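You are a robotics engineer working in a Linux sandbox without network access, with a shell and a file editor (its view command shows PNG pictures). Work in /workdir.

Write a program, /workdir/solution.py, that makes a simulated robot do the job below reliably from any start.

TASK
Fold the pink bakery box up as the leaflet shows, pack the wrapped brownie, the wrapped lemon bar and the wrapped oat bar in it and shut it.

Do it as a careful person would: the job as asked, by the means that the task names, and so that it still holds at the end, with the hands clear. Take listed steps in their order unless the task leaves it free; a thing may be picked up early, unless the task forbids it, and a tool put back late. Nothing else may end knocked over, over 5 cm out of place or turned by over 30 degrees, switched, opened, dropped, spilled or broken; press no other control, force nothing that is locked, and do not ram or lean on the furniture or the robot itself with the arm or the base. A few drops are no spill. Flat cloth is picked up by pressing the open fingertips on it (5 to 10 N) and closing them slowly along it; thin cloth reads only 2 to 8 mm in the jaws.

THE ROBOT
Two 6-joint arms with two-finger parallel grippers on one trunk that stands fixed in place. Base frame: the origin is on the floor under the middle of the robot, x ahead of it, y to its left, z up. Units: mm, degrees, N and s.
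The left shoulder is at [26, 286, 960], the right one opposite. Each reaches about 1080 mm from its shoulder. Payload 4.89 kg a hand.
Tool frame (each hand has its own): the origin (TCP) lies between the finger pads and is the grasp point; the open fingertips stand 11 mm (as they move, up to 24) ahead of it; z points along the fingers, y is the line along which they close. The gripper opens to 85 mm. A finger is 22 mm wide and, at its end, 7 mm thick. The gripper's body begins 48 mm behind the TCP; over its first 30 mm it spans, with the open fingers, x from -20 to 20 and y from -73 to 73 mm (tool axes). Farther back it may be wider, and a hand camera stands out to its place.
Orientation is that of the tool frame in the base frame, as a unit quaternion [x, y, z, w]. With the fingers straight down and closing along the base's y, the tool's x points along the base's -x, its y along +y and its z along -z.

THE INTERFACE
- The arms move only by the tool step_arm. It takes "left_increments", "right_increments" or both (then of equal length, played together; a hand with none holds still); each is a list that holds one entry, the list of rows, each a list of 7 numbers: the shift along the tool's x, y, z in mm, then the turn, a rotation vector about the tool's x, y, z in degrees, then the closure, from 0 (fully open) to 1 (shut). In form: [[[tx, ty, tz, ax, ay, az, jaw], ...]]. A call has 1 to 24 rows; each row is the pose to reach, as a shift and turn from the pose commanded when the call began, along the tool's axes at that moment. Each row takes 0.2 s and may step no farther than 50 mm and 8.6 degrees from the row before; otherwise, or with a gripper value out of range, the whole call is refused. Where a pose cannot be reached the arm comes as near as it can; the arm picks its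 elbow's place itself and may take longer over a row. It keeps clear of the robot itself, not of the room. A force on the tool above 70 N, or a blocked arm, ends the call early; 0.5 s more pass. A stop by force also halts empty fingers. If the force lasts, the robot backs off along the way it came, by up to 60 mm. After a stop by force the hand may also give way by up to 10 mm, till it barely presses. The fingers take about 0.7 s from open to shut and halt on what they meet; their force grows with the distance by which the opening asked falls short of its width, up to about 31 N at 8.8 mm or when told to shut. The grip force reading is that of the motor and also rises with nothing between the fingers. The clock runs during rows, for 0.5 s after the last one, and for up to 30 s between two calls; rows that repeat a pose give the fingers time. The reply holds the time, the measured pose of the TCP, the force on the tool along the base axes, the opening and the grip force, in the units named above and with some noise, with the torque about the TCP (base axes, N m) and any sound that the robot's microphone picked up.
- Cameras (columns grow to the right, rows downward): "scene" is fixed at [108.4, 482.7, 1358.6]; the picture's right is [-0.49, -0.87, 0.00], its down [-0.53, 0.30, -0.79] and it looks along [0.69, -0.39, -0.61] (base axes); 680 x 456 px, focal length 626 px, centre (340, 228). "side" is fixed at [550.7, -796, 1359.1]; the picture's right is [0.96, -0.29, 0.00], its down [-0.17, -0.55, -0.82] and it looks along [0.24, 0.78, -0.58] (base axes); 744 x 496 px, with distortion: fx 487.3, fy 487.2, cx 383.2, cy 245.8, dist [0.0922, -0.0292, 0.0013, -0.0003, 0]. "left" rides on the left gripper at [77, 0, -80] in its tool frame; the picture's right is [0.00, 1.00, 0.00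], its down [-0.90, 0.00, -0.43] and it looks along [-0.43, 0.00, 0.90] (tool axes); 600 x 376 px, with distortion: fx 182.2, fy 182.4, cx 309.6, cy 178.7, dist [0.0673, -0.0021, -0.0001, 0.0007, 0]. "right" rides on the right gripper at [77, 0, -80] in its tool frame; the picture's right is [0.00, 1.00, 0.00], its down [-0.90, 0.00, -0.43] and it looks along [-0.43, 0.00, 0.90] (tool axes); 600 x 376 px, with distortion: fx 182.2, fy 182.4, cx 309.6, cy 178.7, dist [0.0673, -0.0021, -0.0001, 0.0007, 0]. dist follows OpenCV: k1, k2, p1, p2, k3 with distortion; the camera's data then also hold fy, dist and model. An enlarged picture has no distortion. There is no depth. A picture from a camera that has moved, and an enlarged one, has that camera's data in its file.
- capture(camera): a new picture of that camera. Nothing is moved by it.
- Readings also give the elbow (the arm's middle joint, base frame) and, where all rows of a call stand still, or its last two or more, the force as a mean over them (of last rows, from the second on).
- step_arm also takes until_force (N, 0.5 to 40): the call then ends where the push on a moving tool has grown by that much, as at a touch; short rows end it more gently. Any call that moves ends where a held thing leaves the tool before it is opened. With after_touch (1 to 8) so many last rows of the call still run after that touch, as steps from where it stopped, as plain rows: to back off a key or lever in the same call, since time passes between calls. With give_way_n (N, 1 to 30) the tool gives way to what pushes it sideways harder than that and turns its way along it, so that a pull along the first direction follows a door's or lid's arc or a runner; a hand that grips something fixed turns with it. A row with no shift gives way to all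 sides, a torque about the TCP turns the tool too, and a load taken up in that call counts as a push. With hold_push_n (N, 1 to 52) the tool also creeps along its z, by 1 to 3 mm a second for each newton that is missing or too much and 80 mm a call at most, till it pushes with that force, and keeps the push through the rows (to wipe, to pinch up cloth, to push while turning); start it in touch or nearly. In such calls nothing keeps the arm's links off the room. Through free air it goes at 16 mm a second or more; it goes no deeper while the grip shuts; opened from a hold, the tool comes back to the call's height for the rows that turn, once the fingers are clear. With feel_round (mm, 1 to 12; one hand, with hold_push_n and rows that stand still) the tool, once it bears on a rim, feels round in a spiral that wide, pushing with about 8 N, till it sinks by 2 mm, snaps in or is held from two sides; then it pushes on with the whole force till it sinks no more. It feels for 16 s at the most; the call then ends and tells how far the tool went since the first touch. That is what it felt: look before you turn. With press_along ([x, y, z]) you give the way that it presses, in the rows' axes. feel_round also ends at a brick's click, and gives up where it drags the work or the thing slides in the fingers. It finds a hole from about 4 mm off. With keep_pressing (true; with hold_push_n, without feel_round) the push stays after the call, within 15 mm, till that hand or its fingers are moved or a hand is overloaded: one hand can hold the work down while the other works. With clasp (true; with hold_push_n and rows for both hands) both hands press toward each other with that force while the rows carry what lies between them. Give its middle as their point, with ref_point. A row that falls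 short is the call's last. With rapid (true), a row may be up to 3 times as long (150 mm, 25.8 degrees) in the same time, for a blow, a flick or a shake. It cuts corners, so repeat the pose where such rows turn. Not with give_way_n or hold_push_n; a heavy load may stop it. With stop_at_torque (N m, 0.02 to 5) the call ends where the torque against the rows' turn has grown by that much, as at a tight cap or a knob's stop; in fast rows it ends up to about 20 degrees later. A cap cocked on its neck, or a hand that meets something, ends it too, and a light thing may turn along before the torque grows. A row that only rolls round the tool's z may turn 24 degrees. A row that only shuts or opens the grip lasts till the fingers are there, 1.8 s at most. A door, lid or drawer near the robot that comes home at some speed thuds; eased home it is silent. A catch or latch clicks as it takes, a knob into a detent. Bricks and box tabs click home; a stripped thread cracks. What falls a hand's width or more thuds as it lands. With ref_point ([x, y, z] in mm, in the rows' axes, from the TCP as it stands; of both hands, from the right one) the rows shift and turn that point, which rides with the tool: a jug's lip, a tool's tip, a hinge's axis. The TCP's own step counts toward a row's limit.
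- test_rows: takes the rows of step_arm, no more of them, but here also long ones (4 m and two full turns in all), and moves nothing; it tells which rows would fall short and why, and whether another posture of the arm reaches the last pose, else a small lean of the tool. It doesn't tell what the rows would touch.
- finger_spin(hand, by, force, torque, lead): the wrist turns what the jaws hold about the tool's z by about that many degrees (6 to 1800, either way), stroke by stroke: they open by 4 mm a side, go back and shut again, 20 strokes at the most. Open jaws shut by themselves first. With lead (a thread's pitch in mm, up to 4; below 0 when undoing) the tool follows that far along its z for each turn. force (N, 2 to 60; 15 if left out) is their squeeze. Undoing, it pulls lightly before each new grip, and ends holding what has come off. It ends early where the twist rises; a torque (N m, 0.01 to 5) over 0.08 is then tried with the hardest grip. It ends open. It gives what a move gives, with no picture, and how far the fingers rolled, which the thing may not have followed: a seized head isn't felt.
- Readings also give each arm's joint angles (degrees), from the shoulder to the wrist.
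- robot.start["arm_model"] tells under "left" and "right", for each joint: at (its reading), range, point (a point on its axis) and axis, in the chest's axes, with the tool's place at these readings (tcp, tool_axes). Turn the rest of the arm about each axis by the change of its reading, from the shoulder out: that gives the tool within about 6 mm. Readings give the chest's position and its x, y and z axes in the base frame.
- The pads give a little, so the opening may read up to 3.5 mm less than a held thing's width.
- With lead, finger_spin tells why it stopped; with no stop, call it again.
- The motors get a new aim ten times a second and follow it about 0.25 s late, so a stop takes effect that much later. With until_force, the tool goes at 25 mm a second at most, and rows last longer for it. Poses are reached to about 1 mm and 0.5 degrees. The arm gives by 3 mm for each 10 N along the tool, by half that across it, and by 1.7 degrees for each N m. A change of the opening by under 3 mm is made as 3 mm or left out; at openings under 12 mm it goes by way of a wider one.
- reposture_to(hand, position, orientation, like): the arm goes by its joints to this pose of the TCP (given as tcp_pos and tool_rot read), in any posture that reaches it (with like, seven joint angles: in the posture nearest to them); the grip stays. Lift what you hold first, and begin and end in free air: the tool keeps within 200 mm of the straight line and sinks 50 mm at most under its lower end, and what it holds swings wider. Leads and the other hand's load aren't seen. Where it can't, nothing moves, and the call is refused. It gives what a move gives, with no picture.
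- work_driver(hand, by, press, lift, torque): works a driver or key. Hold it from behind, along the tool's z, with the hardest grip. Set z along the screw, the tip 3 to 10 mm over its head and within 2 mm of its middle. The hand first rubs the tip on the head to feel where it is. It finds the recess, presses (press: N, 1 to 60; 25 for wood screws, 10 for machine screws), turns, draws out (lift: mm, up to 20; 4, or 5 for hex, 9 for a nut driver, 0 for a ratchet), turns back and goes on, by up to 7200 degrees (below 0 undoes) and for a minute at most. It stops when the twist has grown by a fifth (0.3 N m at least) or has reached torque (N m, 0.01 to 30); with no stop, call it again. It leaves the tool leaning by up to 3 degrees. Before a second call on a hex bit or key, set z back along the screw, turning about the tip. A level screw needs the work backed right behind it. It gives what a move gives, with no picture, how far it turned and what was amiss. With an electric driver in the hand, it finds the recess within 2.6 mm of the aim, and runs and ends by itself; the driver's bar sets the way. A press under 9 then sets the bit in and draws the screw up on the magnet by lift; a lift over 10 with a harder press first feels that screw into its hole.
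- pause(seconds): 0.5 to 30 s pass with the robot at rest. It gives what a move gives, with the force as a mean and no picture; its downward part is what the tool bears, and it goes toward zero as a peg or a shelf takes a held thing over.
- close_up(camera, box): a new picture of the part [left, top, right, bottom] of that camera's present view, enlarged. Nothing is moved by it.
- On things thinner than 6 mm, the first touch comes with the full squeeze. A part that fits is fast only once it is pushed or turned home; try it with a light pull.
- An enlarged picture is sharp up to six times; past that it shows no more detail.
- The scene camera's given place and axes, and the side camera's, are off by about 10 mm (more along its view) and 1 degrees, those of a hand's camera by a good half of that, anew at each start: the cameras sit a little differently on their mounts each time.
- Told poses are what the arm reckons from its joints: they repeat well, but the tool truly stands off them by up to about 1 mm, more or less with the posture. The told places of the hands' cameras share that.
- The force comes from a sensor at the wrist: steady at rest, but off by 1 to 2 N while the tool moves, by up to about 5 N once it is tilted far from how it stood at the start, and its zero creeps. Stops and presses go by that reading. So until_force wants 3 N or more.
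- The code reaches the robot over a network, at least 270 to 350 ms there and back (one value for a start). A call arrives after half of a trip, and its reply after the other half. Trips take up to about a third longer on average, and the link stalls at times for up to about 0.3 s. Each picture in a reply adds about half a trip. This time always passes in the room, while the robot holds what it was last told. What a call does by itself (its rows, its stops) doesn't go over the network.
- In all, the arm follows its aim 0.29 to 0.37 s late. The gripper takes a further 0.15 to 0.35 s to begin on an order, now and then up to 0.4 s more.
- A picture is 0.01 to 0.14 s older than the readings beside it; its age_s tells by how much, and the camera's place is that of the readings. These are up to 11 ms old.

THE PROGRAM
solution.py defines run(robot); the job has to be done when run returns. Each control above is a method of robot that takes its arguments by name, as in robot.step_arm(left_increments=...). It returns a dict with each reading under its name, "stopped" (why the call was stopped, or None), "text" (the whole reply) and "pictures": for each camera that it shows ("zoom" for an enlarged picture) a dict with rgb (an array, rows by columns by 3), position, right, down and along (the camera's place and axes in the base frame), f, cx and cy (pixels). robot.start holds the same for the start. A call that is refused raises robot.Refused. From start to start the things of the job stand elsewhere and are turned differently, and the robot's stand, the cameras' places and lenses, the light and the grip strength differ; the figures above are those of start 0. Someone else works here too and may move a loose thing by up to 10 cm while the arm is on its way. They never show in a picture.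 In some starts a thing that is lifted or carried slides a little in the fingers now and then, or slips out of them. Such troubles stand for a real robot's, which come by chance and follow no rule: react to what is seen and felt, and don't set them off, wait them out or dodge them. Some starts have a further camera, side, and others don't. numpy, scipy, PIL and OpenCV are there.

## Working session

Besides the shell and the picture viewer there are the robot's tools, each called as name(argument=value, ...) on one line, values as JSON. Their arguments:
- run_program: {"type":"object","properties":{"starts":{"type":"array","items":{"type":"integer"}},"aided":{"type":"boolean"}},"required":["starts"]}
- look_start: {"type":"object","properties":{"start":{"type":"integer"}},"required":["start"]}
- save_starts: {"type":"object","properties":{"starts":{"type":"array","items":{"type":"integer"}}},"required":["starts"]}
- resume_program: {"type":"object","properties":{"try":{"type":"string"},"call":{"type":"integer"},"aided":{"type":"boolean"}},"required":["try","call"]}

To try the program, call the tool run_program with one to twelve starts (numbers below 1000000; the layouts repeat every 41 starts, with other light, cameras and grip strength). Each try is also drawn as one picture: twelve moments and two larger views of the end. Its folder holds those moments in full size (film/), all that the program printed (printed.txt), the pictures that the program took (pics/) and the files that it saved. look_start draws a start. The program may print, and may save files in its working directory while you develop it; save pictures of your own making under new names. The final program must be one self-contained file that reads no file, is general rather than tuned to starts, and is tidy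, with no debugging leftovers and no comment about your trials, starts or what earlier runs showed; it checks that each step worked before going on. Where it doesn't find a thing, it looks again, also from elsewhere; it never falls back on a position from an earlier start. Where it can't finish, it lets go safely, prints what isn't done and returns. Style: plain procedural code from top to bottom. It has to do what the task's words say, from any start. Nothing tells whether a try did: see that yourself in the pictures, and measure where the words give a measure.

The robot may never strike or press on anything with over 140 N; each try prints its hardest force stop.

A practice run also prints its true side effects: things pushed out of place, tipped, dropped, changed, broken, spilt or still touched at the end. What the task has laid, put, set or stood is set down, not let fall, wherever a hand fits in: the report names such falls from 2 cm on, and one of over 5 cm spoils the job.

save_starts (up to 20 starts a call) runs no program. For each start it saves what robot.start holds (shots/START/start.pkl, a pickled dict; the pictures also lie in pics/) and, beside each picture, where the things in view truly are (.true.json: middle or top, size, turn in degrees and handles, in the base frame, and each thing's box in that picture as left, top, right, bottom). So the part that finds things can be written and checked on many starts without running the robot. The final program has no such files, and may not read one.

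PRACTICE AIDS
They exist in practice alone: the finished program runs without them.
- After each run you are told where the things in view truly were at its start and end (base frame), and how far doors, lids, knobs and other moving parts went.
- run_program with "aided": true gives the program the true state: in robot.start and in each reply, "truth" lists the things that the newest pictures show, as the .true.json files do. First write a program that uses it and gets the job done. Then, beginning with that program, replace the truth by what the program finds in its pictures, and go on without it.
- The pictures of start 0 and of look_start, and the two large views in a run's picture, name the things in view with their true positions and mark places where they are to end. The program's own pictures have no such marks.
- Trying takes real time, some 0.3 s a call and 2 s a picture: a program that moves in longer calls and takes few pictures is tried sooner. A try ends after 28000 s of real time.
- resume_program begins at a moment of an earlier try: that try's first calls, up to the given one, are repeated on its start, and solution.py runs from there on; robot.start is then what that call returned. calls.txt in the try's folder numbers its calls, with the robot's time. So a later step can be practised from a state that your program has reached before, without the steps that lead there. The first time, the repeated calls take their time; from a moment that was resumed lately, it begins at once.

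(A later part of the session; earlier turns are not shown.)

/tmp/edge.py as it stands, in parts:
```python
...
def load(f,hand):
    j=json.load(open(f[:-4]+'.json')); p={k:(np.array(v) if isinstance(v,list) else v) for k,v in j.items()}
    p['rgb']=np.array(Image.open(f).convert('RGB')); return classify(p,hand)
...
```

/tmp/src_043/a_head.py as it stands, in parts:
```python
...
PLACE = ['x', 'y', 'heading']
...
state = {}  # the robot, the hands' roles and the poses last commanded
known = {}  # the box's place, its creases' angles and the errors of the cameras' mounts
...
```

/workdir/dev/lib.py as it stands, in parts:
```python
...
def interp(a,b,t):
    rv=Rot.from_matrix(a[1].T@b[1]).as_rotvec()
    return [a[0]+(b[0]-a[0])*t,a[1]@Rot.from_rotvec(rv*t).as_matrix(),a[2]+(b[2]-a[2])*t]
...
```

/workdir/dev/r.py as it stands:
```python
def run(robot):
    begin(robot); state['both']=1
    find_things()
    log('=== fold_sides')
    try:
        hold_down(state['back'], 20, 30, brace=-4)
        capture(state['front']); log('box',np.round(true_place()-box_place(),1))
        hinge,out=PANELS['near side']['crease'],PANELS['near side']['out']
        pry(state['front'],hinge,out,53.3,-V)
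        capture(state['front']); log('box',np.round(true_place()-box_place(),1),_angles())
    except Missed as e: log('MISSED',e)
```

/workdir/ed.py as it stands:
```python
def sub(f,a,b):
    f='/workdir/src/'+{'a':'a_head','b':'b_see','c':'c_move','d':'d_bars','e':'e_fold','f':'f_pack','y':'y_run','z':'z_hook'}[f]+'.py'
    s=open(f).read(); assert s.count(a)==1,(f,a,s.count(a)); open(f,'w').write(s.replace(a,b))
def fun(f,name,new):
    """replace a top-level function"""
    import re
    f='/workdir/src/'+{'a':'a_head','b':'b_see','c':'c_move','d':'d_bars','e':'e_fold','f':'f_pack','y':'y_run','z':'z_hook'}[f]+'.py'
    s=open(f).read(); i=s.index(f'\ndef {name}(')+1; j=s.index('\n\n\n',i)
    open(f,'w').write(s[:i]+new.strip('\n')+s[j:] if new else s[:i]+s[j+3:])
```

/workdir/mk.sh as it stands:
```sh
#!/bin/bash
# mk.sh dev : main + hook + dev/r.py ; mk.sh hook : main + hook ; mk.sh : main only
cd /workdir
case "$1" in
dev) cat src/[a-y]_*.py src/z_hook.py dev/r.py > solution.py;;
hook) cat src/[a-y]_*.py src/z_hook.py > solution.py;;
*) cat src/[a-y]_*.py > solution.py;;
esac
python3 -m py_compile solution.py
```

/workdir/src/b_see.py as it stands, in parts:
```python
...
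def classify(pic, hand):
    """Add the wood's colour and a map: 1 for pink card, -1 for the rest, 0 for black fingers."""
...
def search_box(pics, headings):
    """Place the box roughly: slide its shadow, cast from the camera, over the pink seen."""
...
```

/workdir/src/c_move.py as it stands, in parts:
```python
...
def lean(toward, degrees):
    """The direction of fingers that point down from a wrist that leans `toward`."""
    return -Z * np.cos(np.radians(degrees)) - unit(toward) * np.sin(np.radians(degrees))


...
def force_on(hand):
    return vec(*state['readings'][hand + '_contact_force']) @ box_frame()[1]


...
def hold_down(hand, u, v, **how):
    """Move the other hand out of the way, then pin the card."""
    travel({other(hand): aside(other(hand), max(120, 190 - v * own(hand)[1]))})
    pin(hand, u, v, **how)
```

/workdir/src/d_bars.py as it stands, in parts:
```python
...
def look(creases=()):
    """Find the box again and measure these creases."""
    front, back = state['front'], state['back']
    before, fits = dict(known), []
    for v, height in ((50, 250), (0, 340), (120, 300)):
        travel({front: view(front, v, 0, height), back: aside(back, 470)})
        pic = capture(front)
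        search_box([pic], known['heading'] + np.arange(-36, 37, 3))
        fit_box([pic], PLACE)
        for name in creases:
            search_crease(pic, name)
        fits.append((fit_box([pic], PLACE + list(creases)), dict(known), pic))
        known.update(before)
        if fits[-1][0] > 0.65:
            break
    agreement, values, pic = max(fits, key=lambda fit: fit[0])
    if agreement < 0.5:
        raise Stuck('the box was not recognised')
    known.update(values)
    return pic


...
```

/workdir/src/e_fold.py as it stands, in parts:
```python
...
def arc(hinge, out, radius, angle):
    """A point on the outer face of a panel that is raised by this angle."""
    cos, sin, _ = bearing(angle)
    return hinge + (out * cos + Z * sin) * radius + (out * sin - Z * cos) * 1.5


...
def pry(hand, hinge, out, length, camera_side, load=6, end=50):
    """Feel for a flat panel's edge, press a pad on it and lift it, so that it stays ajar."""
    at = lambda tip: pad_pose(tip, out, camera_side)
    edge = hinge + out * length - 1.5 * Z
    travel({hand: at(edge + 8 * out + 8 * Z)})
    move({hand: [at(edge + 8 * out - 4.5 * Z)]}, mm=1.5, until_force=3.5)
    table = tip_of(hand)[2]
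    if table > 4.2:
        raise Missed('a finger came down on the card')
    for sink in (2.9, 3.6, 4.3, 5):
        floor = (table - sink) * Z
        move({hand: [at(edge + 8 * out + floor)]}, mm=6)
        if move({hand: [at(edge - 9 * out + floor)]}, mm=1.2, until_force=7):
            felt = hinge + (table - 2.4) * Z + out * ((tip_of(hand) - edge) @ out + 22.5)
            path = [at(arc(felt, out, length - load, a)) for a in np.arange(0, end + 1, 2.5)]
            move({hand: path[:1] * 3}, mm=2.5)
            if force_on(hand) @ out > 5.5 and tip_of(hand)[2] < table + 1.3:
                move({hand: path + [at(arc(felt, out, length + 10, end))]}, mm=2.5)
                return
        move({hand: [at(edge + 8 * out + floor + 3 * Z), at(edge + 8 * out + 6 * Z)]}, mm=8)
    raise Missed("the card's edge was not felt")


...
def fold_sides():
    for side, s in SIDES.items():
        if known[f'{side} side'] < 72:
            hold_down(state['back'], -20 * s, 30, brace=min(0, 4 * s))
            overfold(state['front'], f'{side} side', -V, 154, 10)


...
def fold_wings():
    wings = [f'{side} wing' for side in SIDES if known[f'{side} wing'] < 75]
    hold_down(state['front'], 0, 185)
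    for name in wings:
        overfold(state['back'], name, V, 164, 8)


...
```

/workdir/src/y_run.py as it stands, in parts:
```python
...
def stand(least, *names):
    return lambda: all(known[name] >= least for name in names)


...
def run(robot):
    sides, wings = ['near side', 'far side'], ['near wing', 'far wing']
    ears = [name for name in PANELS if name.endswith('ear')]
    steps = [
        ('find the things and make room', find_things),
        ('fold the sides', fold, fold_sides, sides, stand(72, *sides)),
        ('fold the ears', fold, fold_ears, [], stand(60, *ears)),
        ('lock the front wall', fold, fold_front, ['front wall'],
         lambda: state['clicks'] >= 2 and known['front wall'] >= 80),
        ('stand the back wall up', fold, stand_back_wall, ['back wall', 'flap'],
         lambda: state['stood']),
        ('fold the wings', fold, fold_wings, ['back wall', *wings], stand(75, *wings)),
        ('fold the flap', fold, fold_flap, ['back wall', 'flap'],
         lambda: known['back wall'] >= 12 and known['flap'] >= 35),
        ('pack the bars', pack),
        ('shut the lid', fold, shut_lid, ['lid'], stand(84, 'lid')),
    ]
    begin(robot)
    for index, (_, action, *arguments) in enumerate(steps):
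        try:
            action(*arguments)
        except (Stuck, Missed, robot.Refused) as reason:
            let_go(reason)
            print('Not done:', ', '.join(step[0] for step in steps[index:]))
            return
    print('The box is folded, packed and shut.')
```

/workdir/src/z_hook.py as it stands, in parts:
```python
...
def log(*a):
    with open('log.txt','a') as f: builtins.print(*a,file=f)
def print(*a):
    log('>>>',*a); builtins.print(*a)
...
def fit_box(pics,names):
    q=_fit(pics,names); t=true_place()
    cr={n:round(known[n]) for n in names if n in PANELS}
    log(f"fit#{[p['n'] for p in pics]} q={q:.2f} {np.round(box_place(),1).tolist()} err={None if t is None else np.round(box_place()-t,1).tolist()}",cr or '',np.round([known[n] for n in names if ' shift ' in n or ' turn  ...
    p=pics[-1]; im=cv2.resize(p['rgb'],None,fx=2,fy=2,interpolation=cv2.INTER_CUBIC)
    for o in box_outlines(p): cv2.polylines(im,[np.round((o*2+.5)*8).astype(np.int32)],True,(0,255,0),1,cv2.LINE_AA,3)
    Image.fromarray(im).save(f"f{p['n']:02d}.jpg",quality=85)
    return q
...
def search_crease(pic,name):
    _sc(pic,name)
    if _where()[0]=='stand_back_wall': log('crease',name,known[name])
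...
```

```bash
cd /workdir; cat > /tmp/e2.py <<'EOF'
from ed import *
sub('e',"brace=min(0, 4 * s))","brace=min(0, 5.5 * s))")
sub('e',"    hold_down(state['front'], 0, 185)\n    for name in wings","    hold_down(state['front'], 0, 185, brace=-3)\n    for name in wings")
sub('e',"force_on(hand) @ out > 5.5 and","force_on(hand) @ out > 1.4 * load and")
fun('e','behind','''
def behind(hinge, out, length, angle):
    """Where a fingertip must be for its pad to push a raised panel on."""
    overlap = np.interp(angle, (20, 30, 50, 84), (10, 15, 15, 10))
    if angle < 84:
        tip = arc(hinge, out, length, angle) + lean(out, 6) * overlap
    else:
        tip = arc(hinge, out, length - overlap, angle)
    return np.maximum(tip, (-np.inf, -np.inf, 2.5))
''')
sub('d',"""        fits.append((fit_box([pic], PLACE + list(creases)), dict(known), pic))
""","""        # Nearly shut, the lid changes the silhouette too little for a finer fit.
        fitted = PLACE + [name for name in creases if name != 'lid']
        fits.append((fit_box([pic], fitted), dict(known), pic))
""")
sub('y',"stand(84, 'lid')","stand(80, 'lid')")
EOF
PYTHONPATH=/workdir python3 /tmp/e2.py; grep -n 'behind(' src/*.py
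cat > /tmp/lid2.py <<'EOF'
import sys,glob,pickle,re,numpy as np
ns={}
exec(''.join(open(f).read() for f in sorted(glob.glob('/workdir/src/[a-y]_*.py'))),ns)
globals().update({k:v for k,v in ns.items() if not k.startswith('__')})
for lg in sorted(glob.glob('runs/04[37]_*/log.txt')):
  for l in open(lg):
    m=re.match(r"fit#\[(\d+)\] q=([\d.]+).*\{'lid': (\d+)",l)
    if not m: continue
    f=lg[:-7]+'c%02d.pkl'%int(m[1])
    p,hand,k,mir,tr,wh=pickle.load(open(f,'rb')); known.clear(); known.update(k); state['mirror']=mir
    pic=classify(p,hand); known['lid']=90
    search_box([pic], known['heading'] + np.arange(-36, 37, 3)); fit_box([pic], PLACE)
    search_crease(pic,'lid'); s=known['lid']; q=fit_box([pic], PLACE)
    print(f[5:-4],m[2],m[3],'->',s,round(q,2))
EOF
python3 /tmp/lid2.py
```

```text
src/e_fold.py:9:def behind(hinge, out, length, angle):
src/e_fold.py:53:        return pad_pose(behind(hinge, out, length, angle) + out * away, out, camera_side,
043_start14/c43 0.74 88 -> 88 0.71
043_start23/c43 0.81 88 -> 88 0.82
043_start24/c43 0.88 88 -> 88 0.86
043_start29/c48 0.87 85 -> 88 0.88
043_start3/c46 0.91 88 -> 88 0.89
043_start35/c48 0.78 88 -> 88 0.75
043_start4/c45 0.88 88 -> 88 0.86
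043_start6/c43 0.87 88 -> 88 0.86
043_start7/c54 0.79 91 -> 92 0.82
043_start8/c43 0.67 88 -> 88 0.71
047_start103/c42 0.92 87 -> 88 0.81
047_start119/c42 0.67 88 -> 88 0.69
047_start63/c53 0.84 87 -> 88 0.82
047_start67/c50 0.61 88 -> 88 0.59
047_start67/c51 0.60 91 -> 92 0.6
047_start67/c52 0.74 82 -> 80 0.71
047_start67/c54 0.56 81 -> 88 0.56
047_start67/c55 0.58 86 -> 92 0.53
047_start67/c56 0.76 82 -> 80 0.73
047_start67/c58 0.57 89 -> 88 0.59
047_start67/c59 0.66 90 -> 88 0.68
047_start68/c47 0.78 77 -> 88 0.82
047_start68/c49 0.72 88 -> 88 0.73
047_start69/c49 0.75 87 -> 88 0.66
047_start71/c47 0.79 88 -> 92 0.77
047_start74/c47 0.81 87 -> 88 0.75
047_start75/c47 0.89 87 -> 92 0.68
047_start77/c39 0.87 87 -> 88 0.87
047_start79/c51 0.61 88 -> 88 0.59
047_start79/c52 0.60 90 -> 92 0.57
047_start79/c53 0.81 92 -> 92 0.81
047_start80/c44 0.86 88 -> 88 0.84
```

```bash
cd /workdir; ./mk.sh; python3 mock.py 2>&1 | tail -5; awk 'length>99' solution.py | wc -l; wc -l solution.py; grep -c 'DEV HOOK' solution.py; cp solution.py /workdir/good_049.py
```

```text
fold_sides 79 21; fold_ears 119 33; fold_front 116 44; stand_back_wall 59 19; fold_wings 65 16; fold_flap 51 17; <lambda> 43 16; spread_bars 15 4; <lambda> 14 5; shut_lid 66 19; 
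fold_sides 79 21; fold_ears 119 33; fold_front 116 44; stand_back_wall 59 19; fold_wings 65 16; fold_flap 51 17; <lambda> 40 15; spread_bars 15 4; <lambda> 14 5; shut_lid 66 19; 
0
1324 solution.py
0
```

run_program(starts=[200,201,202,203,204,205,206,207,208,209,210,211])

```text
start 200: the program ran to its end; ended at 908 s after 323 calls; force stops 0; side effects: none; picture: runs/049_start200/film.png
truly, at the start (base frame, mm): pink bakery box middle [802.0, -159.0, 741.0], turned -3.0 degrees; wrapped brownie middle [714.0, -438.0, 749.0], turned 87.0 degrees; pink bakery box inside top [802.0, -157.0, 743.0], turned -3.0 degrees; wrapped lemon bar middle [965.0, -415.0, 749.0], turned 106.0 degrees; wrapped oat bar middle [881.0, 334.0, 749.0], turned 95.0 degrees; pink bakery box left front ear middle [678.0, -265.0, 741.0], turned to -0.0 degrees (shut 90.0, open 0.0); pink bakery box inner wall middle [792.0, -331.0, 741.0], turned to -0.0 degrees (shut 90.0, open 0.0); pink bakery box wall top middle [794.0, -302.0, 741.0], turned to -0.0 degrees (shut 90.0, open 0.0); pink bakery box left lid wing middle [707.0, 71.0, 741.0], turned to 0.0 degrees (shut 90.0, open 0.0); pink bakery box front wall middle [796.0, -272.0, 741.0], turned to -0.0 degrees (shut 90.0, open 0.0); pink bakery box lid flap middle [820.0, 165.0, 741.0], turned to 0.0 degrees (shut 90.0, open 0.0); pink bakery box left back ear middle [690.0, -40.0, 741.0], turned to 0.0 degrees (shut 90.0, open 0.0); pink bakery box left side middle [684.0, -152.0, 741.0], turned to 0.0 degrees (shut 90.0, open 0.0); pink bakery box lid middle [814.0, 62.0, 741.0], turned to 0.0 degrees (shut 90.0, open 0.0); pink bakery box right front ear middle [913.0, -278.0, 741.0], turned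 to -0.0 degrees (shut 90.0, open 0.0); pink bakery box back wall middle [808.0, -46.0, 741.0], turned to -0.0 degrees (shut 90.0, open 0.0)
truly, at the end (base frame, mm): pink bakery box middle [711.0, -111.0, 741.0], turned -2.0 degrees; wrapped brownie middle [654.0, -111.0, 752.0], turned 89.0 degrees; pink bakery box inside top [711.0, -110.0, 743.0], turned -2.0 degrees; wrapped lemon bar middle [768.0, -112.0, 752.0], turned -92.0 degrees; wrapped oat bar middle [711.0, -111.0, 752.0], turned 88.0 degrees; pink bakery box lid middle [711.0, -105.0, 791.0], turned to 93.7 degrees (shut 90.0, open 0.0); pink bakery box back wall middle [714.0, -24.0, 768.0], turned to 88.6 degrees (shut 90.0, open 0.0); pink bakery box right back ear middle [776.0, -30.0, 768.0], turned to 89.5 degrees (shut 90.0, open 0.0); pink bakery box right lid wing middle [797.0, -110.0, 771.0], turned to 94.5 degrees (shut 90.0, open 0.0); pink bakery box wall top middle [709.0, -195.0, 794.0], turned to 92.7 degrees (shut 90.0, open 0.0); pink bakery box left back ear middle [651.0, -26.0, 768.0], turned to 89.5 degrees (shut 90.0, open 0.0); pink bakery box right side middle [803.0, -114.0, 768.0], turned to 89.6 degrees (shut 90.0, open 0.0); pink bakery box left lid wing middle [626.0, -105.0, 770.0], turned to 94.0 degrees (shut 90.0, open 0.0); pink bakery box left side middle [619.0, -109.0, 768.0], turned to 89.6 degrees (shut 90.0, open 0.0); pink bakery box lid flap middle [709.0, -187.0, 766.0], turned to 86.2 degrees (shut 90.0, open 0.0); pink bakery box inner wall middle [709.0, -191.0, 768.0], turned to 86.5 degrees (shut 90.0, open 0.0)
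truly, parts that move: pink bakery box left front ear turns from 90 (shut) to 0 (open) degrees: -0 at the start, -23.7 to 142.7 on the way, 89.6 at the end; pink bakery box inner wall turns from 90 (shut) to 0 (open) degrees: -0 at the start, -0 to 121.2 on the way, 86.5 at the end; pink bakery box wall top turns from 90 (shut) to 0 (open) degrees: -0 at the start, -0 to 95 on the way, 92.7 at the end; pink bakery box left lid wing turns from 90 (shut) to 0 (open) degrees: 0 at the start, 0 to 157.9 on the way, 94 at the end; pink bakery box front wall turns from 90 (shut) to 0 (open) degrees: -0 at the start, -0.1 to 91 on the way, 89.5 at the end; pink bakery box lid flap turns from 90 (shut) to 0 (open) degrees: 0 at the start, 0 to 104.8 on the way, 86.2 at the end; pink bakery box left back ear turns from 90 (shut) to 0 (open) degrees: 0 at the start, -23.7 to 145.8 on the way, 89.5 at the end; pink bakery box left side turns from 90 (shut) to 0 (open) degrees: 0 at the start, -1.3 to 144.7 on the way, 89.6 at the end
The box is folded, packed and shut.

start 201: the program ran to its end; ended at 995 s after 356 calls; force stops 0; side effects: none; picture: runs/049_start201/film.png
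truly, at the start (base frame, mm): pink bakery box middle [709.0, 116.0, 741.0], turned 148.0 degrees; wrapped brownie middle [825.0, -340.0, 749.0], turned -18.0 degrees; pink bakery box inside top [708.0, 115.0, 743.0], turned 148.0 degrees; wrapped lemon bar middle [689.0, -460.0, 749.0], turned 49.0 degrees; wrapped oat bar middle [713.0, 408.0, 749.0], turned -156.0 degrees; pink bakery box right side middle [609.0, 178.0, 741.0], turned to 0.0 degrees (shut 90.0, open 0.0); pink bakery box right back ear middle [550.0, 83.0, 741.0], turned to 0.0 degrees (shut 90.0, open 0.0); pink bakery box right front ear middle [668.0, 274.0, 741.0], turned to -0.0 degrees (shut 90.0, open 0.0); pink bakery box back wall middle [650.0, 20.0, 741.0], turned to -0.0 degrees (shut 90.0, open 0.0); pink bakery box right lid wing middle [500.0, -18.0, 741.0], turned to 0.0 degrees (shut 90.0, open 0.0); pink bakery box front wall middle [769.0, 213.0, 741.0], turned to -0.0 degrees (shut 90.0, open 0.0); pink bakery box lid middle [593.0, -72.0, 741.0], turned to -0.0 degrees (shut 90.0, open 0.0); pink bakery box wall top middle [785.0, 238.0, 741.0], turned to -0.0 degrees (shut 90.0, open 0.0); pink bakery box lid flap middle [539.0, -160.0, 741.0], turned to 0.0 degrees (shut 90.0, open 0.0); pink bakery box inner wall middle [800.0, 263.0, 741.0], turned to -0.0 degrees (shut 90.0, open 0.0); pink bakery box left side middle [810.0, 54.0, 741.0], turned to -0.0 degrees (shut 90.0, open 0.0)
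truly, at the end (base frame, mm): pink bakery box middle [731.0, 104.0, 741.0], turned 180.0 degrees; wrapped brownie middle [790.0, 103.0, 752.0], turned 92.0 degrees; pink bakery box inside top [731.0, 102.0, 743.0], turned 180.0 degrees; wrapped oat bar middle [676.0, 102.0, 752.0], turned 90.0 degrees; pink bakery box lid middle [731.0, 97.0, 791.0], turned to 94.5 degrees (shut 90.0, open 0.0); pink bakery box back wall middle [731.0, 16.0, 768.0], turned to 87.8 degrees (shut 90.0, open 0.0); pink bakery box left back ear middle [793.0, 20.0, 768.0], turned to 89.5 degrees (shut 90.0, open 0.0); pink bakery box left lid wing middle [816.0, 99.0, 771.0], turned to 94.5 degrees (shut 90.0, open 0.0); pink bakery box wall top middle [731.0, 188.0, 794.0], turned to 93.0 degrees (shut 90.0, open 0.0); pink bakery box left side middle [823.0, 104.0, 768.0], turned to 89.7 degrees (shut 90.0, open 0.0); pink bakery box right back ear middle [669.0, 21.0, 768.0], turned to 89.5 degrees (shut 90.0, open 0.0); pink bakery box right lid wing middle [646.0, 100.0, 771.0], turned to 95.5 degrees (shut 90.0, open 0.0); pink bakery box right side middle [639.0, 104.0, 768.0], turned to 89.7 degrees (shut 90.0, open 0.0); pink bakery box lid flap middle [731.0, 179.0, 766.0], turned to 85.3 degrees (shut 90.0, open 0.0); pink bakery box inner wall middle [731.0, 184.0, 768.0], turned to 86.3 degrees (shut 90.0, open 0.0); pink bakery box front wall middle [731.0, 191.0, 768.0], turned to 89.5 degrees (shut 90.0, open 0.0)
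truly, parts that move: pink bakery box right side turns from 90 (shut) to 0 (open) degrees: 0 at the start, 0 to 146.9 on the way, 89.7 at the end; pink bakery box right back ear turns from 90 (shut) to 0 (open) degrees: 0 at the start, -28 to 146.8 on the way, 89.5 at the end; pink bakery box right front ear turns from 90 (shut) to 0 (open) degrees: -0 at the start, -28 to 144.1 on the way, 89.6 at the end; pink bakery box back wall turns from 90 (shut) to 0 (open) degrees: -0 at the start, -1.2 to 90.5 on the way, 87.8 at the end; pink bakery box right lid wing turns from 90 (shut) to 0 (open) degrees: 0 at the start, 0 to 161.6 on the way, 95.5 at the end; pink bakery box front wall turns from 90 (shut) to 0 (open) degrees: -0 at the start, -0.1 to 90.9 on the way, 89.5 at the end; pink bakery box lid turns from 90 (shut) to 0 (open) degrees: -0 at the start, -1 to 94.5 on the way, 94.5 at the end; pink bakery box wall top turns from 90 (shut) to 0 (open) degrees: -0 at the start, -0 to 95.1 on the way, 93 at the end
The box is folded, packed and shut.

start 202: the program ran to its end; ended at 938 s after 337 calls; force stops 0; side effects: none; picture: runs/049_start202/film.png
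truly, at the start (base frame, mm): pink bakery box middle [806.0, -151.0, 741.0], turned -3.0 degrees; wrapped brownie middle [911.0, -421.0, 749.0], turned 149.0 degrees; pink bakery box inside top [806.0, -149.0, 743.0], turned -3.0 degrees; wrapped lemon bar middle [775.0, -482.0, 749.0], turned 163.0 degrees; wrapped oat bar middle [904.0, 288.0, 749.0], turned 111.0 degrees; pink bakery box left lid wing middle [710.0, 79.0, 741.0], turned to 0.0 degrees (shut 90.0, open 0.0); pink bakery box left back ear middle [694.0, -33.0, 741.0], turned to 0.0 degrees (shut 90.0, open 0.0); pink bakery box lid middle [817.0, 70.0, 741.0], turned to 0.0 degrees (shut 90.0, open 0.0); pink bakery box lid flap middle [822.0, 173.0, 741.0], turned to 0.0 degrees (shut 90.0, open 0.0); pink bakery box back wall middle [811.0, -38.0, 741.0], turned to -0.0 degrees (shut 90.0, open 0.0); pink bakery box left side middle [688.0, -145.0, 741.0], turned to 0.0 degrees (shut 90.0, open 0.0); pink bakery box left front ear middle [682.0, -257.0, 741.0], turned to -0.0 degrees (shut 90.0, open 0.0); pink bakery box right lid wing middle [925.0, 68.0, 741.0], turned to 0.0 degrees (shut 90.0, open 0.0); pink bakery box right back ear middle [929.0, -45.0, 741.0], turned to 0.0 degrees (shut 90.0, open 0.0); pink bakery box inner wall middle [797.0, -323.0, 741.0], turned to -0.0 degrees (shut 90.0, open 0.0); pink bakery box wall top middle [798.0, -294.0, 741.0], turned to -0.0 degrees (shut 90.0, open 0.0)
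truly, at the end (base frame, mm): pink bakery box middle [708.0, -108.0, 741.0], turned -1.0 degrees; wrapped brownie middle [652.0, -110.0, 752.0], turned -90.0 degrees; pink bakery box inside top [708.0, -107.0, 743.0], turned -1.0 degrees; wrapped lemon bar middle [764.0, -107.0, 752.0], turned -91.0 degrees; wrapped oat bar middle [708.0, -108.0, 752.0], turned 90.0 degrees; pink bakery box lid middle [708.0, -101.0, 791.0], turned to 94.5 degrees (shut 90.0, open 0.0); pink bakery box back wall middle [709.0, -21.0, 768.0], turned to 87.8 degrees (shut 90.0, open 0.0); pink bakery box right back ear middle [771.0, -26.0, 768.0], turned to 89.5 degrees (shut 90.0, open 0.0); pink bakery box right lid wing middle [793.0, -105.0, 770.0], turned to 94.7 degrees (shut 90.0, open 0.0); pink bakery box wall top middle [707.0, -192.0, 794.0], turned to 91.7 degrees (shut 90.0, open 0.0); pink bakery box right side middle [800.0, -110.0, 768.0], turned to 89.7 degrees (shut 90.0, open 0.0); pink bakery box left back ear middle [647.0, -24.0, 768.0], turned to 89.5 degrees (shut 90.0, open 0.0); pink bakery box left lid wing middle [622.0, -103.0, 770.0], turned to 93.2 degrees (shut 90.0, open 0.0); pink bakery box left side middle [616.0, -107.0, 768.0], turned to 89.7 degrees (shut 90.0, open 0.0); pink bakery box lid flap middle [707.0, -184.0, 766.0], turned to 85.2 degrees (shut 90.0, open 0.0); pink bakery box inner wall middle [707.0, -188.0, 768.0], turned to 87.6 degrees (shut 90.0, open 0.0)
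truly, parts that move: pink bakery box left lid wing turns from 90 (shut) to 0 (open) degrees: 0 at the start, -0.3 to 157.6 on the way, 93.2 at the end; pink bakery box left back ear turns from 90 (shut) to 0 (open) degrees: 0 at the start, -26.3 to 147.5 on the way, 89.5 at the end; pink bakery box lid turns from 90 (shut) to 0 (open) degrees: 0 at the start, -0.8 to 94.6 on the way, 94.5 at the end; pink bakery box lid flap turns from 90 (shut) to 0 (open) degrees: 0 at the start, 0 to 100.9 on the way, 85.2 at the end; pink bakery box back wall turns from 90 (shut) to 0 (open) degrees: -0 at the start, -1.6 to 90.5 on the way, 87.8 at the end; pink bakery box left side turns from 90 (shut) to 0 (open) degrees: 0 at the start, -0.5 to 145.7 on the way, 89.7 at the end; pink bakery box left front ear turns from 90 (shut) to 0 (open) degrees: -0 at the start, -26.3 to 145.9 on the way, 89.6 at the end; pink bakery box right lid wing turns from 90 (shut) to 0 (open) degrees: 0 at the start, 0 to 160.3 on the way, 94.7 at the end
The box is folded, packed and shut.

start 203: the program ran to its end; ended at 1031 s after 367 calls; force stops 0; side effects: none; picture: runs/049_start203/film.png
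truly, at the start (base frame, mm): pink bakery box middle [688.0, -14.0, 741.0], turned -7.0 degrees; wrapped brownie middle [663.0, -330.0, 749.0], turned 109.0 degrees; pink bakery box inside top [688.0, -12.0, 743.0], turned -7.0 degrees; wrapped lemon bar middle [811.0, -389.0, 749.0], turned 17.0 degrees; wrapped oat bar middle [835.0, 448.0, 749.0], turned -147.0 degrees; pink bakery box inner wall middle [669.0, -185.0, 741.0], turned to -0.0 degrees (shut 90.0, open 0.0); pink bakery box wall top middle [672.0, -156.0, 741.0], turned to -0.0 degrees (shut 90.0, open 0.0); pink bakery box front wall middle [675.0, -126.0, 741.0], turned to -0.0 degrees (shut 90.0, open 0.0); pink bakery box left back ear middle [584.0, 111.0, 741.0], turned to 0.0 degrees (shut 90.0, open 0.0); pink bakery box right front ear middle [793.0, -139.0, 741.0], turned to -0.0 degrees (shut 90.0, open 0.0); pink bakery box left front ear middle [558.0, -112.0, 741.0], turned to -0.0 degrees (shut 90.0, open 0.0); pink bakery box left lid wing middle [607.0, 222.0, 741.0], turned to 0.0 degrees (shut 90.0, open 0.0); pink bakery box left side middle [571.0, 0.0, 741.0], turned to 0.0 degrees (shut 90.0, open 0.0); pink bakery box back wall middle [701.0, 99.0, 741.0], turned to -0.0 degrees (shut 90.0, open 0.0); pink bakery box lid middle [713.0, 206.0, 741.0], turned to 0.0 degrees (shut 90.0, open 0.0); pink bakery box right side middle [806.0, -27.0, 741.0], turned to 0.0 degrees (shut 90.0, open 0.0)
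truly, at the end (base frame, mm): pink bakery box middle [704.0, -97.0, 741.0], turned -1.0 degrees; wrapped brownie middle [762.0, -99.0, 752.0], turned -91.0 degrees; pink bakery box inside top [704.0, -96.0, 743.0], turned -1.0 degrees; wrapped lemon bar middle [649.0, -96.0, 752.0], turned 90.0 degrees; wrapped oat bar middle [705.0, -100.0, 752.0], turned 89.0 degrees; pink bakery box lid middle [704.0, -90.0, 791.0], turned to 94.5 degrees (shut 90.0, open 0.0); pink bakery box back wall middle [706.0, -10.0, 768.0], turned to 87.8 degrees (shut 90.0, open 0.0); pink bakery box right back ear middle [768.0, -15.0, 768.0], turned to 89.5 degrees (shut 90.0, open 0.0); pink bakery box right lid wing middle [789.0, -95.0, 771.0], turned to 95.2 degrees (shut 90.0, open 0.0); pink bakery box wall top middle [702.0, -181.0, 794.0], turned to 93.7 degrees (shut 90.0, open 0.0); pink bakery box right side middle [796.0, -99.0, 768.0], turned to 89.7 degrees (shut 90.0, open 0.0); pink bakery box left back ear middle [644.0, -13.0, 768.0], turned to 89.5 degrees (shut 90.0, open 0.0); pink bakery box left lid wing middle [619.0, -91.0, 771.0], turned to 94.7 degrees (shut 90.0, open 0.0); pink bakery box left side middle [613.0, -95.0, 768.0], turned to 90.0 degrees (shut 90.0, open 0.0); pink bakery box lid flap middle [703.0, -172.0, 766.0], turned to 85.2 degrees (shut 90.0, open 0.0); pink bakery box inner wall middle [702.0, -177.0, 768.0], turned to 85.5 degrees (shut 90.0, open 0.0)
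truly, parts that move: pink bakery box inner wall turns from 90 (shut) to 0 (open) degrees: -0 at the start, -0 to 102.9 on the way, 85.5 at the end; pink bakery box wall top turns from 90 (shut) to 0 (open) degrees: -0 at the start, -0 to 97 on the way, 93.7 at the end; pink bakery box front wall turns from 90 (shut) to 0 (open) degrees: -0 at the start, -0.1 to 90.7 on the way, 89.5 at the end; pink bakery box left back ear turns from 90 (shut) to 0 (open) degrees: 0 at the start, -27.9 to 146.6 on the way, 89.5 at the end; pink bakery box right front ear turns from 90 (shut) to 0 (open) degrees: -0 at the start, -25.8 to 145 on the way, 89.6 at the end; pink bakery box left front ear turns from 90 (shut) to 0 (open) degrees: -0 at the start, -27.9 to 146.4 on the way, 89.6 at the end; pink bakery box left lid wing turns from 90 (shut) to 0 (open) degrees: 0 at the start, 0 to 159.4 on the way, 94.7 at the end; pink bakery box left side turns from 90 (shut) to 0 (open) degrees: 0 at the start, 0 to 146.6 on the way, 90 at the end
The box is folded, packed and shut.

start 204: the program ran to its end; ended at 1004 s after 368 calls; force stops 0; side effects: none; picture: runs/049_start204/film.png
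truly, at the start (base frame, mm): pink bakery box middle [735.0, -52.0, 741.0], turned 168.0 degrees; wrapped brownie middle [631.0, -474.0, 749.0], turned 132.0 degrees; pink bakery box inside top [735.0, -54.0, 743.0], turned 168.0 degrees; wrapped lemon bar middle [946.0, -503.0, 749.0], turned 51.0 degrees; wrapped oat bar middle [739.0, 301.0, 749.0], turned 73.0 degrees; pink bakery box right front ear middle [644.0, 83.0, 741.0], turned to -0.0 degrees (shut 90.0, open 0.0); pink bakery box lid flap middle [665.0, -369.0, 741.0], turned to 0.0 degrees (shut 90.0, open 0.0); pink bakery box right side middle [620.0, -27.0, 741.0], turned to 0.0 degrees (shut 90.0, open 0.0); pink bakery box wall top middle [766.0, 88.0, 741.0], turned to -0.0 degrees (shut 90.0, open 0.0); pink bakery box front wall middle [760.0, 58.0, 741.0], turned to -0.0 degrees (shut 90.0, open 0.0); pink bakery box inner wall middle [772.0, 116.0, 741.0], turned to -0.0 degrees (shut 90.0, open 0.0); pink bakery box right lid wing middle [582.0, -249.0, 741.0], turned to 0.0 degrees (shut 90.0, open 0.0); pink bakery box lid middle [688.0, -268.0, 741.0], turned to 0.0 degrees (shut 90.0, open 0.0); pink bakery box left lid wing middle [792.0, -295.0, 741.0], turned to 0.0 degrees (shut 90.0, open 0.0); pink bakery box right back ear middle [596.0, -137.0, 741.0], turned to 0.0 degrees (shut 90.0, open 0.0); pink bakery box back wall middle [711.0, -163.0, 741.0], turned to -0.0 degrees (shut 90.0, open 0.0)
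truly, at the end (base frame, mm): pink bakery box middle [709.0, 93.0, 741.0], turned -179.0 degrees; wrapped brownie middle [768.0, 94.0, 752.0], turned -88.0 degrees; pink bakery box inside top [709.0, 92.0, 743.0], turned -179.0 degrees; wrapped lemon bar middle [712.0, 97.0, 752.0], turned 91.0 degrees; wrapped oat bar middle [656.0, 90.0, 752.0], turned -90.0 degrees; pink bakery box lid middle [710.0, 86.0, 791.0], turned to 94.5 degrees (shut 90.0, open 0.0); pink bakery box back wall middle [712.0, 6.0, 768.0], turned to 87.8 degrees (shut 90.0, open 0.0); pink bakery box left back ear middle [774.0, 11.0, 768.0], turned to 89.5 degrees (shut 90.0, open 0.0); pink bakery box right back ear middle [649.0, 8.0, 768.0], turned to 89.5 degrees (shut 90.0, open 0.0); pink bakery box left lid wing middle [795.0, 91.0, 771.0], turned to 94.0 degrees (shut 90.0, open 0.0); pink bakery box left side middle [801.0, 96.0, 768.0], turned to 89.7 degrees (shut 90.0, open 0.0); pink bakery box right lid wing middle [625.0, 87.0, 771.0], turned to 95.7 degrees (shut 90.0, open 0.0); pink bakery box right side middle [618.0, 91.0, 768.0], turned to 89.8 degrees (shut 90.0, open 0.0); pink bakery box wall top middle [707.0, 177.0, 794.0], turned to 93.7 degrees (shut 90.0, open 0.0); pink bakery box lid flap middle [708.0, 168.0, 766.0], turned to 85.2 degrees (shut 90.0, open 0.0); pink bakery box inner wall middle [707.0, 173.0, 768.0], turned to 85.6 degrees (shut 90.0, open 0.0)
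truly, parts that move: pink bakery box right front ear turns from 90 (shut) to 0 (open) degrees: -0 at the start, -27.9 to 146.5 on the way, 89.6 at the end; pink bakery box lid flap turns from 90 (shut) to 0 (open) degrees: 0 at the start, 0 to 104.8 on the way, 85.2 at the end; pink bakery box right side turns from 90 (shut) to 0 (open) degrees: 0 at the start, 0 to 146.7 on the way, 89.8 at the end; pink bakery box wall top turns from 90 (shut) to 0 (open) degrees: -0 at the start, -0 to 95.6 on the way, 93.7 at the end; pink bakery box front wall turns from 90 (shut) to 0 (open) degrees: -0 at the start, -0 to 90.7 on the way, 89.5 at the end; pink bakery box inner wall turns from 90 (shut) to 0 (open) degrees: -0 at the start, -0.1 to 109.2 on the way, 85.6 at the end; pink bakery box right lid wing turns from 90 (shut) to 0 (open) degrees: 0 at the start, 0 to 161.9 on the way, 95.7 at the end; pink bakery box lid turns from 90 (shut) to 0 (open) degrees: 0 at the start, -1.1 to 94.5 on the way, 94.5 at the end
The box is folded, packed and shut.

start 205: the program ran to its end; ended at 958 s after 348 calls; force stops 0; side effects: none; picture: runs/049_start205/film.png
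truly, at the start (base frame, mm): pink bakery box middle [765.0, -92.0, 741.0], turned 25.0 degrees; wrapped brownie middle [887.0, -337.0, 749.0], turned 168.0 degrees; pink bakery box inside top [764.0, -91.0, 743.0], turned 25.0 degrees; wrapped lemon bar middle [777.0, -425.0, 749.0], turned 30.0 degrees; wrapped oat bar middle [877.0, 420.0, 749.0], turned -9.0 degrees; pink bakery box lid flap middle [626.0, 202.0, 741.0], turned to 0.0 degrees (shut 90.0, open 0.0); pink bakery box lid middle [670.0, 108.0, 741.0], turned to 0.0 degrees (shut 90.0, open 0.0); pink bakery box left lid wing middle [571.0, 65.0, 741.0], turned to 0.0 degrees (shut 90.0, open 0.0); pink bakery box right lid wing middle [766.0, 157.0, 741.0], turned to 0.0 degrees (shut 90.0, open 0.0); pink bakery box left front ear middle [706.0, -244.0, 741.0], turned to -0.0 degrees (shut 90.0, open 0.0); pink bakery box left side middle [658.0, -142.0, 741.0], turned to 0.0 degrees (shut 90.0, open 0.0); pink bakery box back wall middle [716.0, 10.0, 741.0], turned to -0.0 degrees (shut 90.0, open 0.0); pink bakery box left back ear middle [610.0, -41.0, 741.0], turned to 0.0 degrees (shut 90.0, open 0.0); pink bakery box right back ear middle [823.0, 60.0, 741.0], turned to 0.0 degrees (shut 90.0, open 0.0); pink bakery box front wall middle [813.0, -195.0, 741.0], turned to -0.0 degrees (shut 90.0, open 0.0); pink bakery box wall top middle [826.0, -222.0, 741.0], turned to -0.0 degrees (shut 90.0, open 0.0)
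truly, at the end (base frame, mm): pink bakery box middle [713.0, -115.0, 741.0], turned 1.0 degrees; wrapped brownie middle [658.0, -116.0, 752.0], turned -88.0 degrees; pink bakery box inside top [713.0, -113.0, 743.0], turned 1.0 degrees; wrapped lemon bar middle [771.0, -112.0, 752.0], turned 91.0 degrees; wrapped oat bar middle [714.0, -115.0, 752.0], turned -88.0 degrees; pink bakery box lid middle [713.0, -107.0, 791.0], turned to 94.4 degrees (shut 90.0, open 0.0); pink bakery box back wall middle [711.0, -27.0, 768.0], turned to 87.8 degrees (shut 90.0, open 0.0); pink bakery box right back ear middle [774.0, -30.0, 768.0], turned to 89.5 degrees (shut 90.0, open 0.0); pink bakery box right lid wing middle [799.0, -108.0, 771.0], turned to 94.8 degrees (shut 90.0, open 0.0); pink bakery box wall top middle [715.0, -198.0, 794.0], turned to 93.7 degrees (shut 90.0, open 0.0); pink bakery box right side middle [805.0, -112.0, 768.0], turned to 89.8 degrees (shut 90.0, open 0.0); pink bakery box left back ear middle [649.0, -33.0, 768.0], turned to 89.5 degrees (shut 90.0, open 0.0); pink bakery box left lid wing middle [628.0, -112.0, 771.0], turned to 94.9 degrees (shut 90.0, open 0.0); pink bakery box left side middle [622.0, -117.0, 768.0], turned to 89.8 degrees (shut 90.0, open 0.0); pink bakery box lid flap middle [715.0, -190.0, 766.0], turned to 85.3 degrees (shut 90.0, open 0.0); pink bakery box inner wall middle [715.0, -194.0, 768.0], turned to 85.5 degrees (shut 90.0, open 0.0)
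truly, parts that move: pink bakery box lid flap turns from 90 (shut) to 0 (open) degrees: 0 at the start, 0 to 103 on the way, 85.3 at the end; pink bakery box lid turns from 90 (shut) to 0 (open) degrees: 0 at the start, -0.8 to 94.4 on the way, 94.4 at the end; pink bakery box left lid wing turns from 90 (shut) to 0 (open) degrees: 0 at the start, 0 to 160.1 on the way, 94.9 at the end; pink bakery box right lid wing turns from 90 (shut) to 0 (open) degrees: 0 at the start, 0 to 160 on the way, 94.8 at the end; pink bakery box left front ear turns from 90 (shut) to 0 (open) degrees: -0 at the start, -27.9 to 147.4 on the way, 89.6 at the end; pink bakery box left side turns from 90 (shut) to 0 (open) degrees: 0 at the start, 0 to 146.8 on the way, 89.8 at the end; pink bakery box back wall turns from 90 (shut) to 0 (open) degrees: -0 at the start, -0.9 to 90.5 on the way, 87.8 at the end; pink bakery box left back ear turns from 90 (shut) to 0 (open) degrees: 0 at the start, -27.9 to 146.2 on the way, 89.5 at the end
The box is folded, packed and shut.

start 206: the program ran to its end; ended at 1007 s after 355 calls; force stops 0; side effects: none; picture: runs/049_start206/film.png
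truly, at the start (base frame, mm): pink bakery box middle [752.0, -117.0, 741.0], turned 29.0 degrees; wrapped brownie middle [734.0, -433.0, 749.0], turned -66.0 degrees; pink bakery box inside top [752.0, -115.0, 743.0], turned 29.0 degrees; wrapped lemon bar middle [887.0, -386.0, 749.0], turned -19.0 degrees; wrapped oat bar middle [680.0, 301.0, 749.0], turned -21.0 degrees; pink bakery box lid flap middle [593.0, 166.0, 741.0], turned to 0.0 degrees (shut 90.0, open 0.0); pink bakery box lid middle [644.0, 76.0, 741.0], turned to -0.0 degrees (shut 90.0, open 0.0); pink bakery box right lid wing middle [736.0, 132.0, 741.0], turned to 0.0 degrees (shut 90.0, open 0.0); pink bakery box left lid wing middle [548.0, 26.0, 741.0], turned to 0.0 degrees (shut 90.0, open 0.0); pink bakery box left front ear middle [705.0, -273.0, 741.0], turned to -0.0 degrees (shut 90.0, open 0.0); pink bakery box back wall middle [697.0, -18.0, 741.0], turned to -0.0 degrees (shut 90.0, open 0.0); pink bakery box right back ear middle [800.0, 39.0, 741.0], turned to 0.0 degrees (shut 90.0, open 0.0); pink bakery box left side middle [649.0, -175.0, 741.0], turned to 0.0 degrees (shut 90.0, open 0.0); pink bakery box left back ear middle [594.0, -77.0, 741.0], turned to 0.0 degrees (shut 90.0, open 0.0); pink bakery box inner wall middle [837.0, -267.0, 741.0], turned to -0.0 degrees (shut 90.0, open 0.0); pink bakery box wall top middle [823.0, -242.0, 741.0], turned to -0.0 degrees (shut 90.0, open 0.0)
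truly, at the end (base frame, mm): pink bakery box middle [709.0, -112.0, 741.0], turned 1.0 degrees; wrapped brownie middle [652.0, -110.0, 752.0], turned 91.0 degrees; pink bakery box inside top [709.0, -110.0, 743.0], turned 1.0 degrees; wrapped lemon bar middle [765.0, -108.0, 752.0], turned 90.0 degrees; wrapped oat bar middle [707.0, -113.0, 752.0], turned -89.0 degrees; pink bakery box lid middle [709.0, -105.0, 792.0], turned to 93.9 degrees (shut 90.0, open 0.0); pink bakery box back wall middle [708.0, -24.0, 768.0], turned to 87.7 degrees (shut 90.0, open 0.0); pink bakery box right back ear middle [770.0, -27.0, 768.0], turned to 89.5 degrees (shut 90.0, open 0.0); pink bakery box right lid wing middle [794.0, -106.0, 771.0], turned to 93.4 degrees (shut 90.0, open 0.0); pink bakery box wall top middle [710.0, -195.0, 794.0], turned to 92.8 degrees (shut 90.0, open 0.0); pink bakery box left back ear middle [645.0, -29.0, 768.0], turned to 89.5 degrees (shut 90.0, open 0.0); pink bakery box right side middle [800.0, -111.0, 768.0], turned to 89.6 degrees (shut 90.0, open 0.0); pink bakery box left lid wing middle [623.0, -108.0, 771.0], turned to 92.4 degrees (shut 90.0, open 0.0); pink bakery box left side middle [617.0, -113.0, 768.0], turned to 89.7 degrees (shut 90.0, open 0.0); pink bakery box lid flap middle [710.0, -187.0, 768.0], turned to 85.8 degrees (shut 90.0, open 0.0); pink bakery box inner wall middle [710.0, -191.0, 768.0], turned to 86.4 degrees (shut 90.0, open 0.0)
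truly, parts that move: pink bakery box lid flap turns from 90 (shut) to 0 (open) degrees: 0 at the start, 0 to 100.4 on the way, 85.8 at the end; pink bakery box lid turns from 90 (shut) to 0 (open) degrees: -0 at the start, -1 to 93.9 on the way, 93.9 at the end; pink bakery box right lid wing turns from 90 (shut) to 0 (open) degrees: 0 at the start, 0 to 158 on the way, 93.4 at the end; pink bakery box left lid wing turns from 90 (shut) to 0 (open) degrees: 0 at the start, 0 to 156.3 on the way, 92.4 at the end; pink bakery box left front ear turns from 90 (shut) to 0 (open) degrees: -0 at the start, -27.4 to 148.4 on the way, 89.6 at the end; pink bakery box back wall turns from 90 (shut) to 0 (open) degrees: -0 at the start, -0.5 to 90.5 on the way, 87.7 at the end; pink bakery box right back ear turns from 90 (shut) to 0 (open) degrees: 0 at the start, -25.5 to 143.2 on the way, 89.5 at the end; pink bakery box left side turns from 90 (shut) to 0 (open) degrees: 0 at the start, 0 to 146.1 on the way, 89.7 at the end
The box is folded, packed and shut.

start 207: the program ran to its end; ended at 1009 s after 369 calls; force stops 0; side effects: none; picture: runs/049_start207/film.png
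truly, at the start (base frame, mm): pink bakery box middle [754.0, -43.0, 741.0], turned 24.0 degrees; wrapped brownie middle [700.0, -426.0, 749.0], turned -53.0 degrees; pink bakery box inside top [754.0, -42.0, 743.0], turned 24.0 degrees; wrapped lemon bar middle [757.0, -323.0, 749.0], turned 170.0 degrees; wrapped oat bar middle [719.0, 385.0, 749.0], turned 54.0 degrees; pink bakery box lid middle [665.0, 159.0, 741.0], turned to -0.0 degrees (shut 90.0, open 0.0); pink bakery box lid flap middle [623.0, 254.0, 741.0], turned to 0.0 degrees (shut 90.0, open 0.0); pink bakery box left lid wing middle [565.0, 119.0, 741.0], turned to 0.0 degrees (shut 90.0, open 0.0); pink bakery box right lid wing middle [762.0, 206.0, 741.0], turned to 0.0 degrees (shut 90.0, open 0.0); pink bakery box back wall middle [709.0, 60.0, 741.0], turned to -0.0 degrees (shut 90.0, open 0.0); pink bakery box left back ear middle [601.0, 12.0, 741.0], turned to 0.0 degrees (shut 90.0, open 0.0); pink bakery box right back ear middle [817.0, 107.0, 741.0], turned to 0.0 degrees (shut 90.0, open 0.0); pink bakery box left front ear middle [692.0, -194.0, 741.0], turned to -0.0 degrees (shut 90.0, open 0.0); pink bakery box left side middle [646.0, -91.0, 741.0], turned to 0.0 degrees (shut 90.0, open 0.0); pink bakery box right side middle [862.0, 4.0, 741.0], turned to 0.0 degrees (shut 90.0, open 0.0); pink bakery box front wall middle [800.0, -147.0, 741.0], turned to -0.0 degrees (shut 90.0, open 0.0)
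truly, at the end (base frame, mm): pink bakery box middle [708.0, -104.0, 741.0], turned 0.0 degrees; wrapped brownie middle [766.0, -103.0, 752.0], turned 89.0 degrees; pink bakery box inside top [708.0, -102.0, 743.0], turned 0.0 degrees; wrapped lemon bar middle [653.0, -102.0, 752.0], turned -90.0 degrees; wrapped oat bar middle [710.0, -105.0, 752.0], turned -91.0 degrees; pink bakery box lid middle [708.0, -97.0, 791.0], turned to 94.5 degrees (shut 90.0, open 0.0); pink bakery box back wall middle [708.0, -16.0, 768.0], turned to 87.8 degrees (shut 90.0, open 0.0); pink bakery box right back ear middle [771.0, -20.0, 768.0], turned to 89.5 degrees (shut 90.0, open 0.0); pink bakery box right lid wing middle [793.0, -99.0, 771.0], turned to 95.5 degrees (shut 90.0, open 0.0); pink bakery box wall top middle [708.0, -187.0, 794.0], turned to 92.9 degrees (shut 90.0, open 0.0); pink bakery box right side middle [800.0, -104.0, 768.0], turned to 89.7 degrees (shut 90.0, open 0.0); pink bakery box left back ear middle [646.0, -20.0, 768.0], turned to 89.5 degrees (shut 90.0, open 0.0); pink bakery box left lid wing middle [623.0, -99.0, 771.0], turned to 94.9 degrees (shut 90.0, open 0.0); pink bakery box left side middle [616.0, -103.0, 768.0], turned to 89.7 degrees (shut 90.0, open 0.0); pink bakery box lid flap middle [708.0, -179.0, 766.0], turned to 85.3 degrees (shut 90.0, open 0.0); pink bakery box inner wall middle [708.0, -183.0, 768.0], turned to 86.4 degrees (shut 90.0, open 0.0)
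truly, parts that move: pink bakery box lid turns from 90 (shut) to 0 (open) degrees: -0 at the start, -1 to 94.5 on the way, 94.5 at the end; pink bakery box lid flap turns from 90 (shut) to 0 (open) degrees: 0 at the start, 0 to 101.7 on the way, 85.3 at the end; pink bakery box left lid wing turns from 90 (shut) to 0 (open) degrees: 0 at the start, 0 to 159.5 on the way, 94.9 at the end; pink bakery box right lid wing turns from 90 (shut) to 0 (open) degrees: 0 at the start, 0 to 160.6 on the way, 95.5 at the end; pink bakery box back wall turns from 90 (shut) to 0 (open) degrees: -0 at the start, -1.1 to 90.5 on the way, 87.8 at the end; pink bakery box left back ear turns from 90 (shut) to 0 (open) degrees: 0 at the start, -27.6 to 145.8 on the way, 89.5 at the end; pink bakery box right back ear turns from 90 (shut) to 0 (open) degrees: 0 at the start, -15.9 to 144 on the way, 89.5 at the end; pink bakery box left front ear turns from 90 (shut) to 0 (open) degrees: -0 at the start, -27.6 to 145.4 on the way, 89.6 at the end
The box is folded, packed and shut.

start 208: the program ran to its end; ended at 963 s after 364 calls; force stops 0; side effects: none; picture: runs/049_start208/film.png
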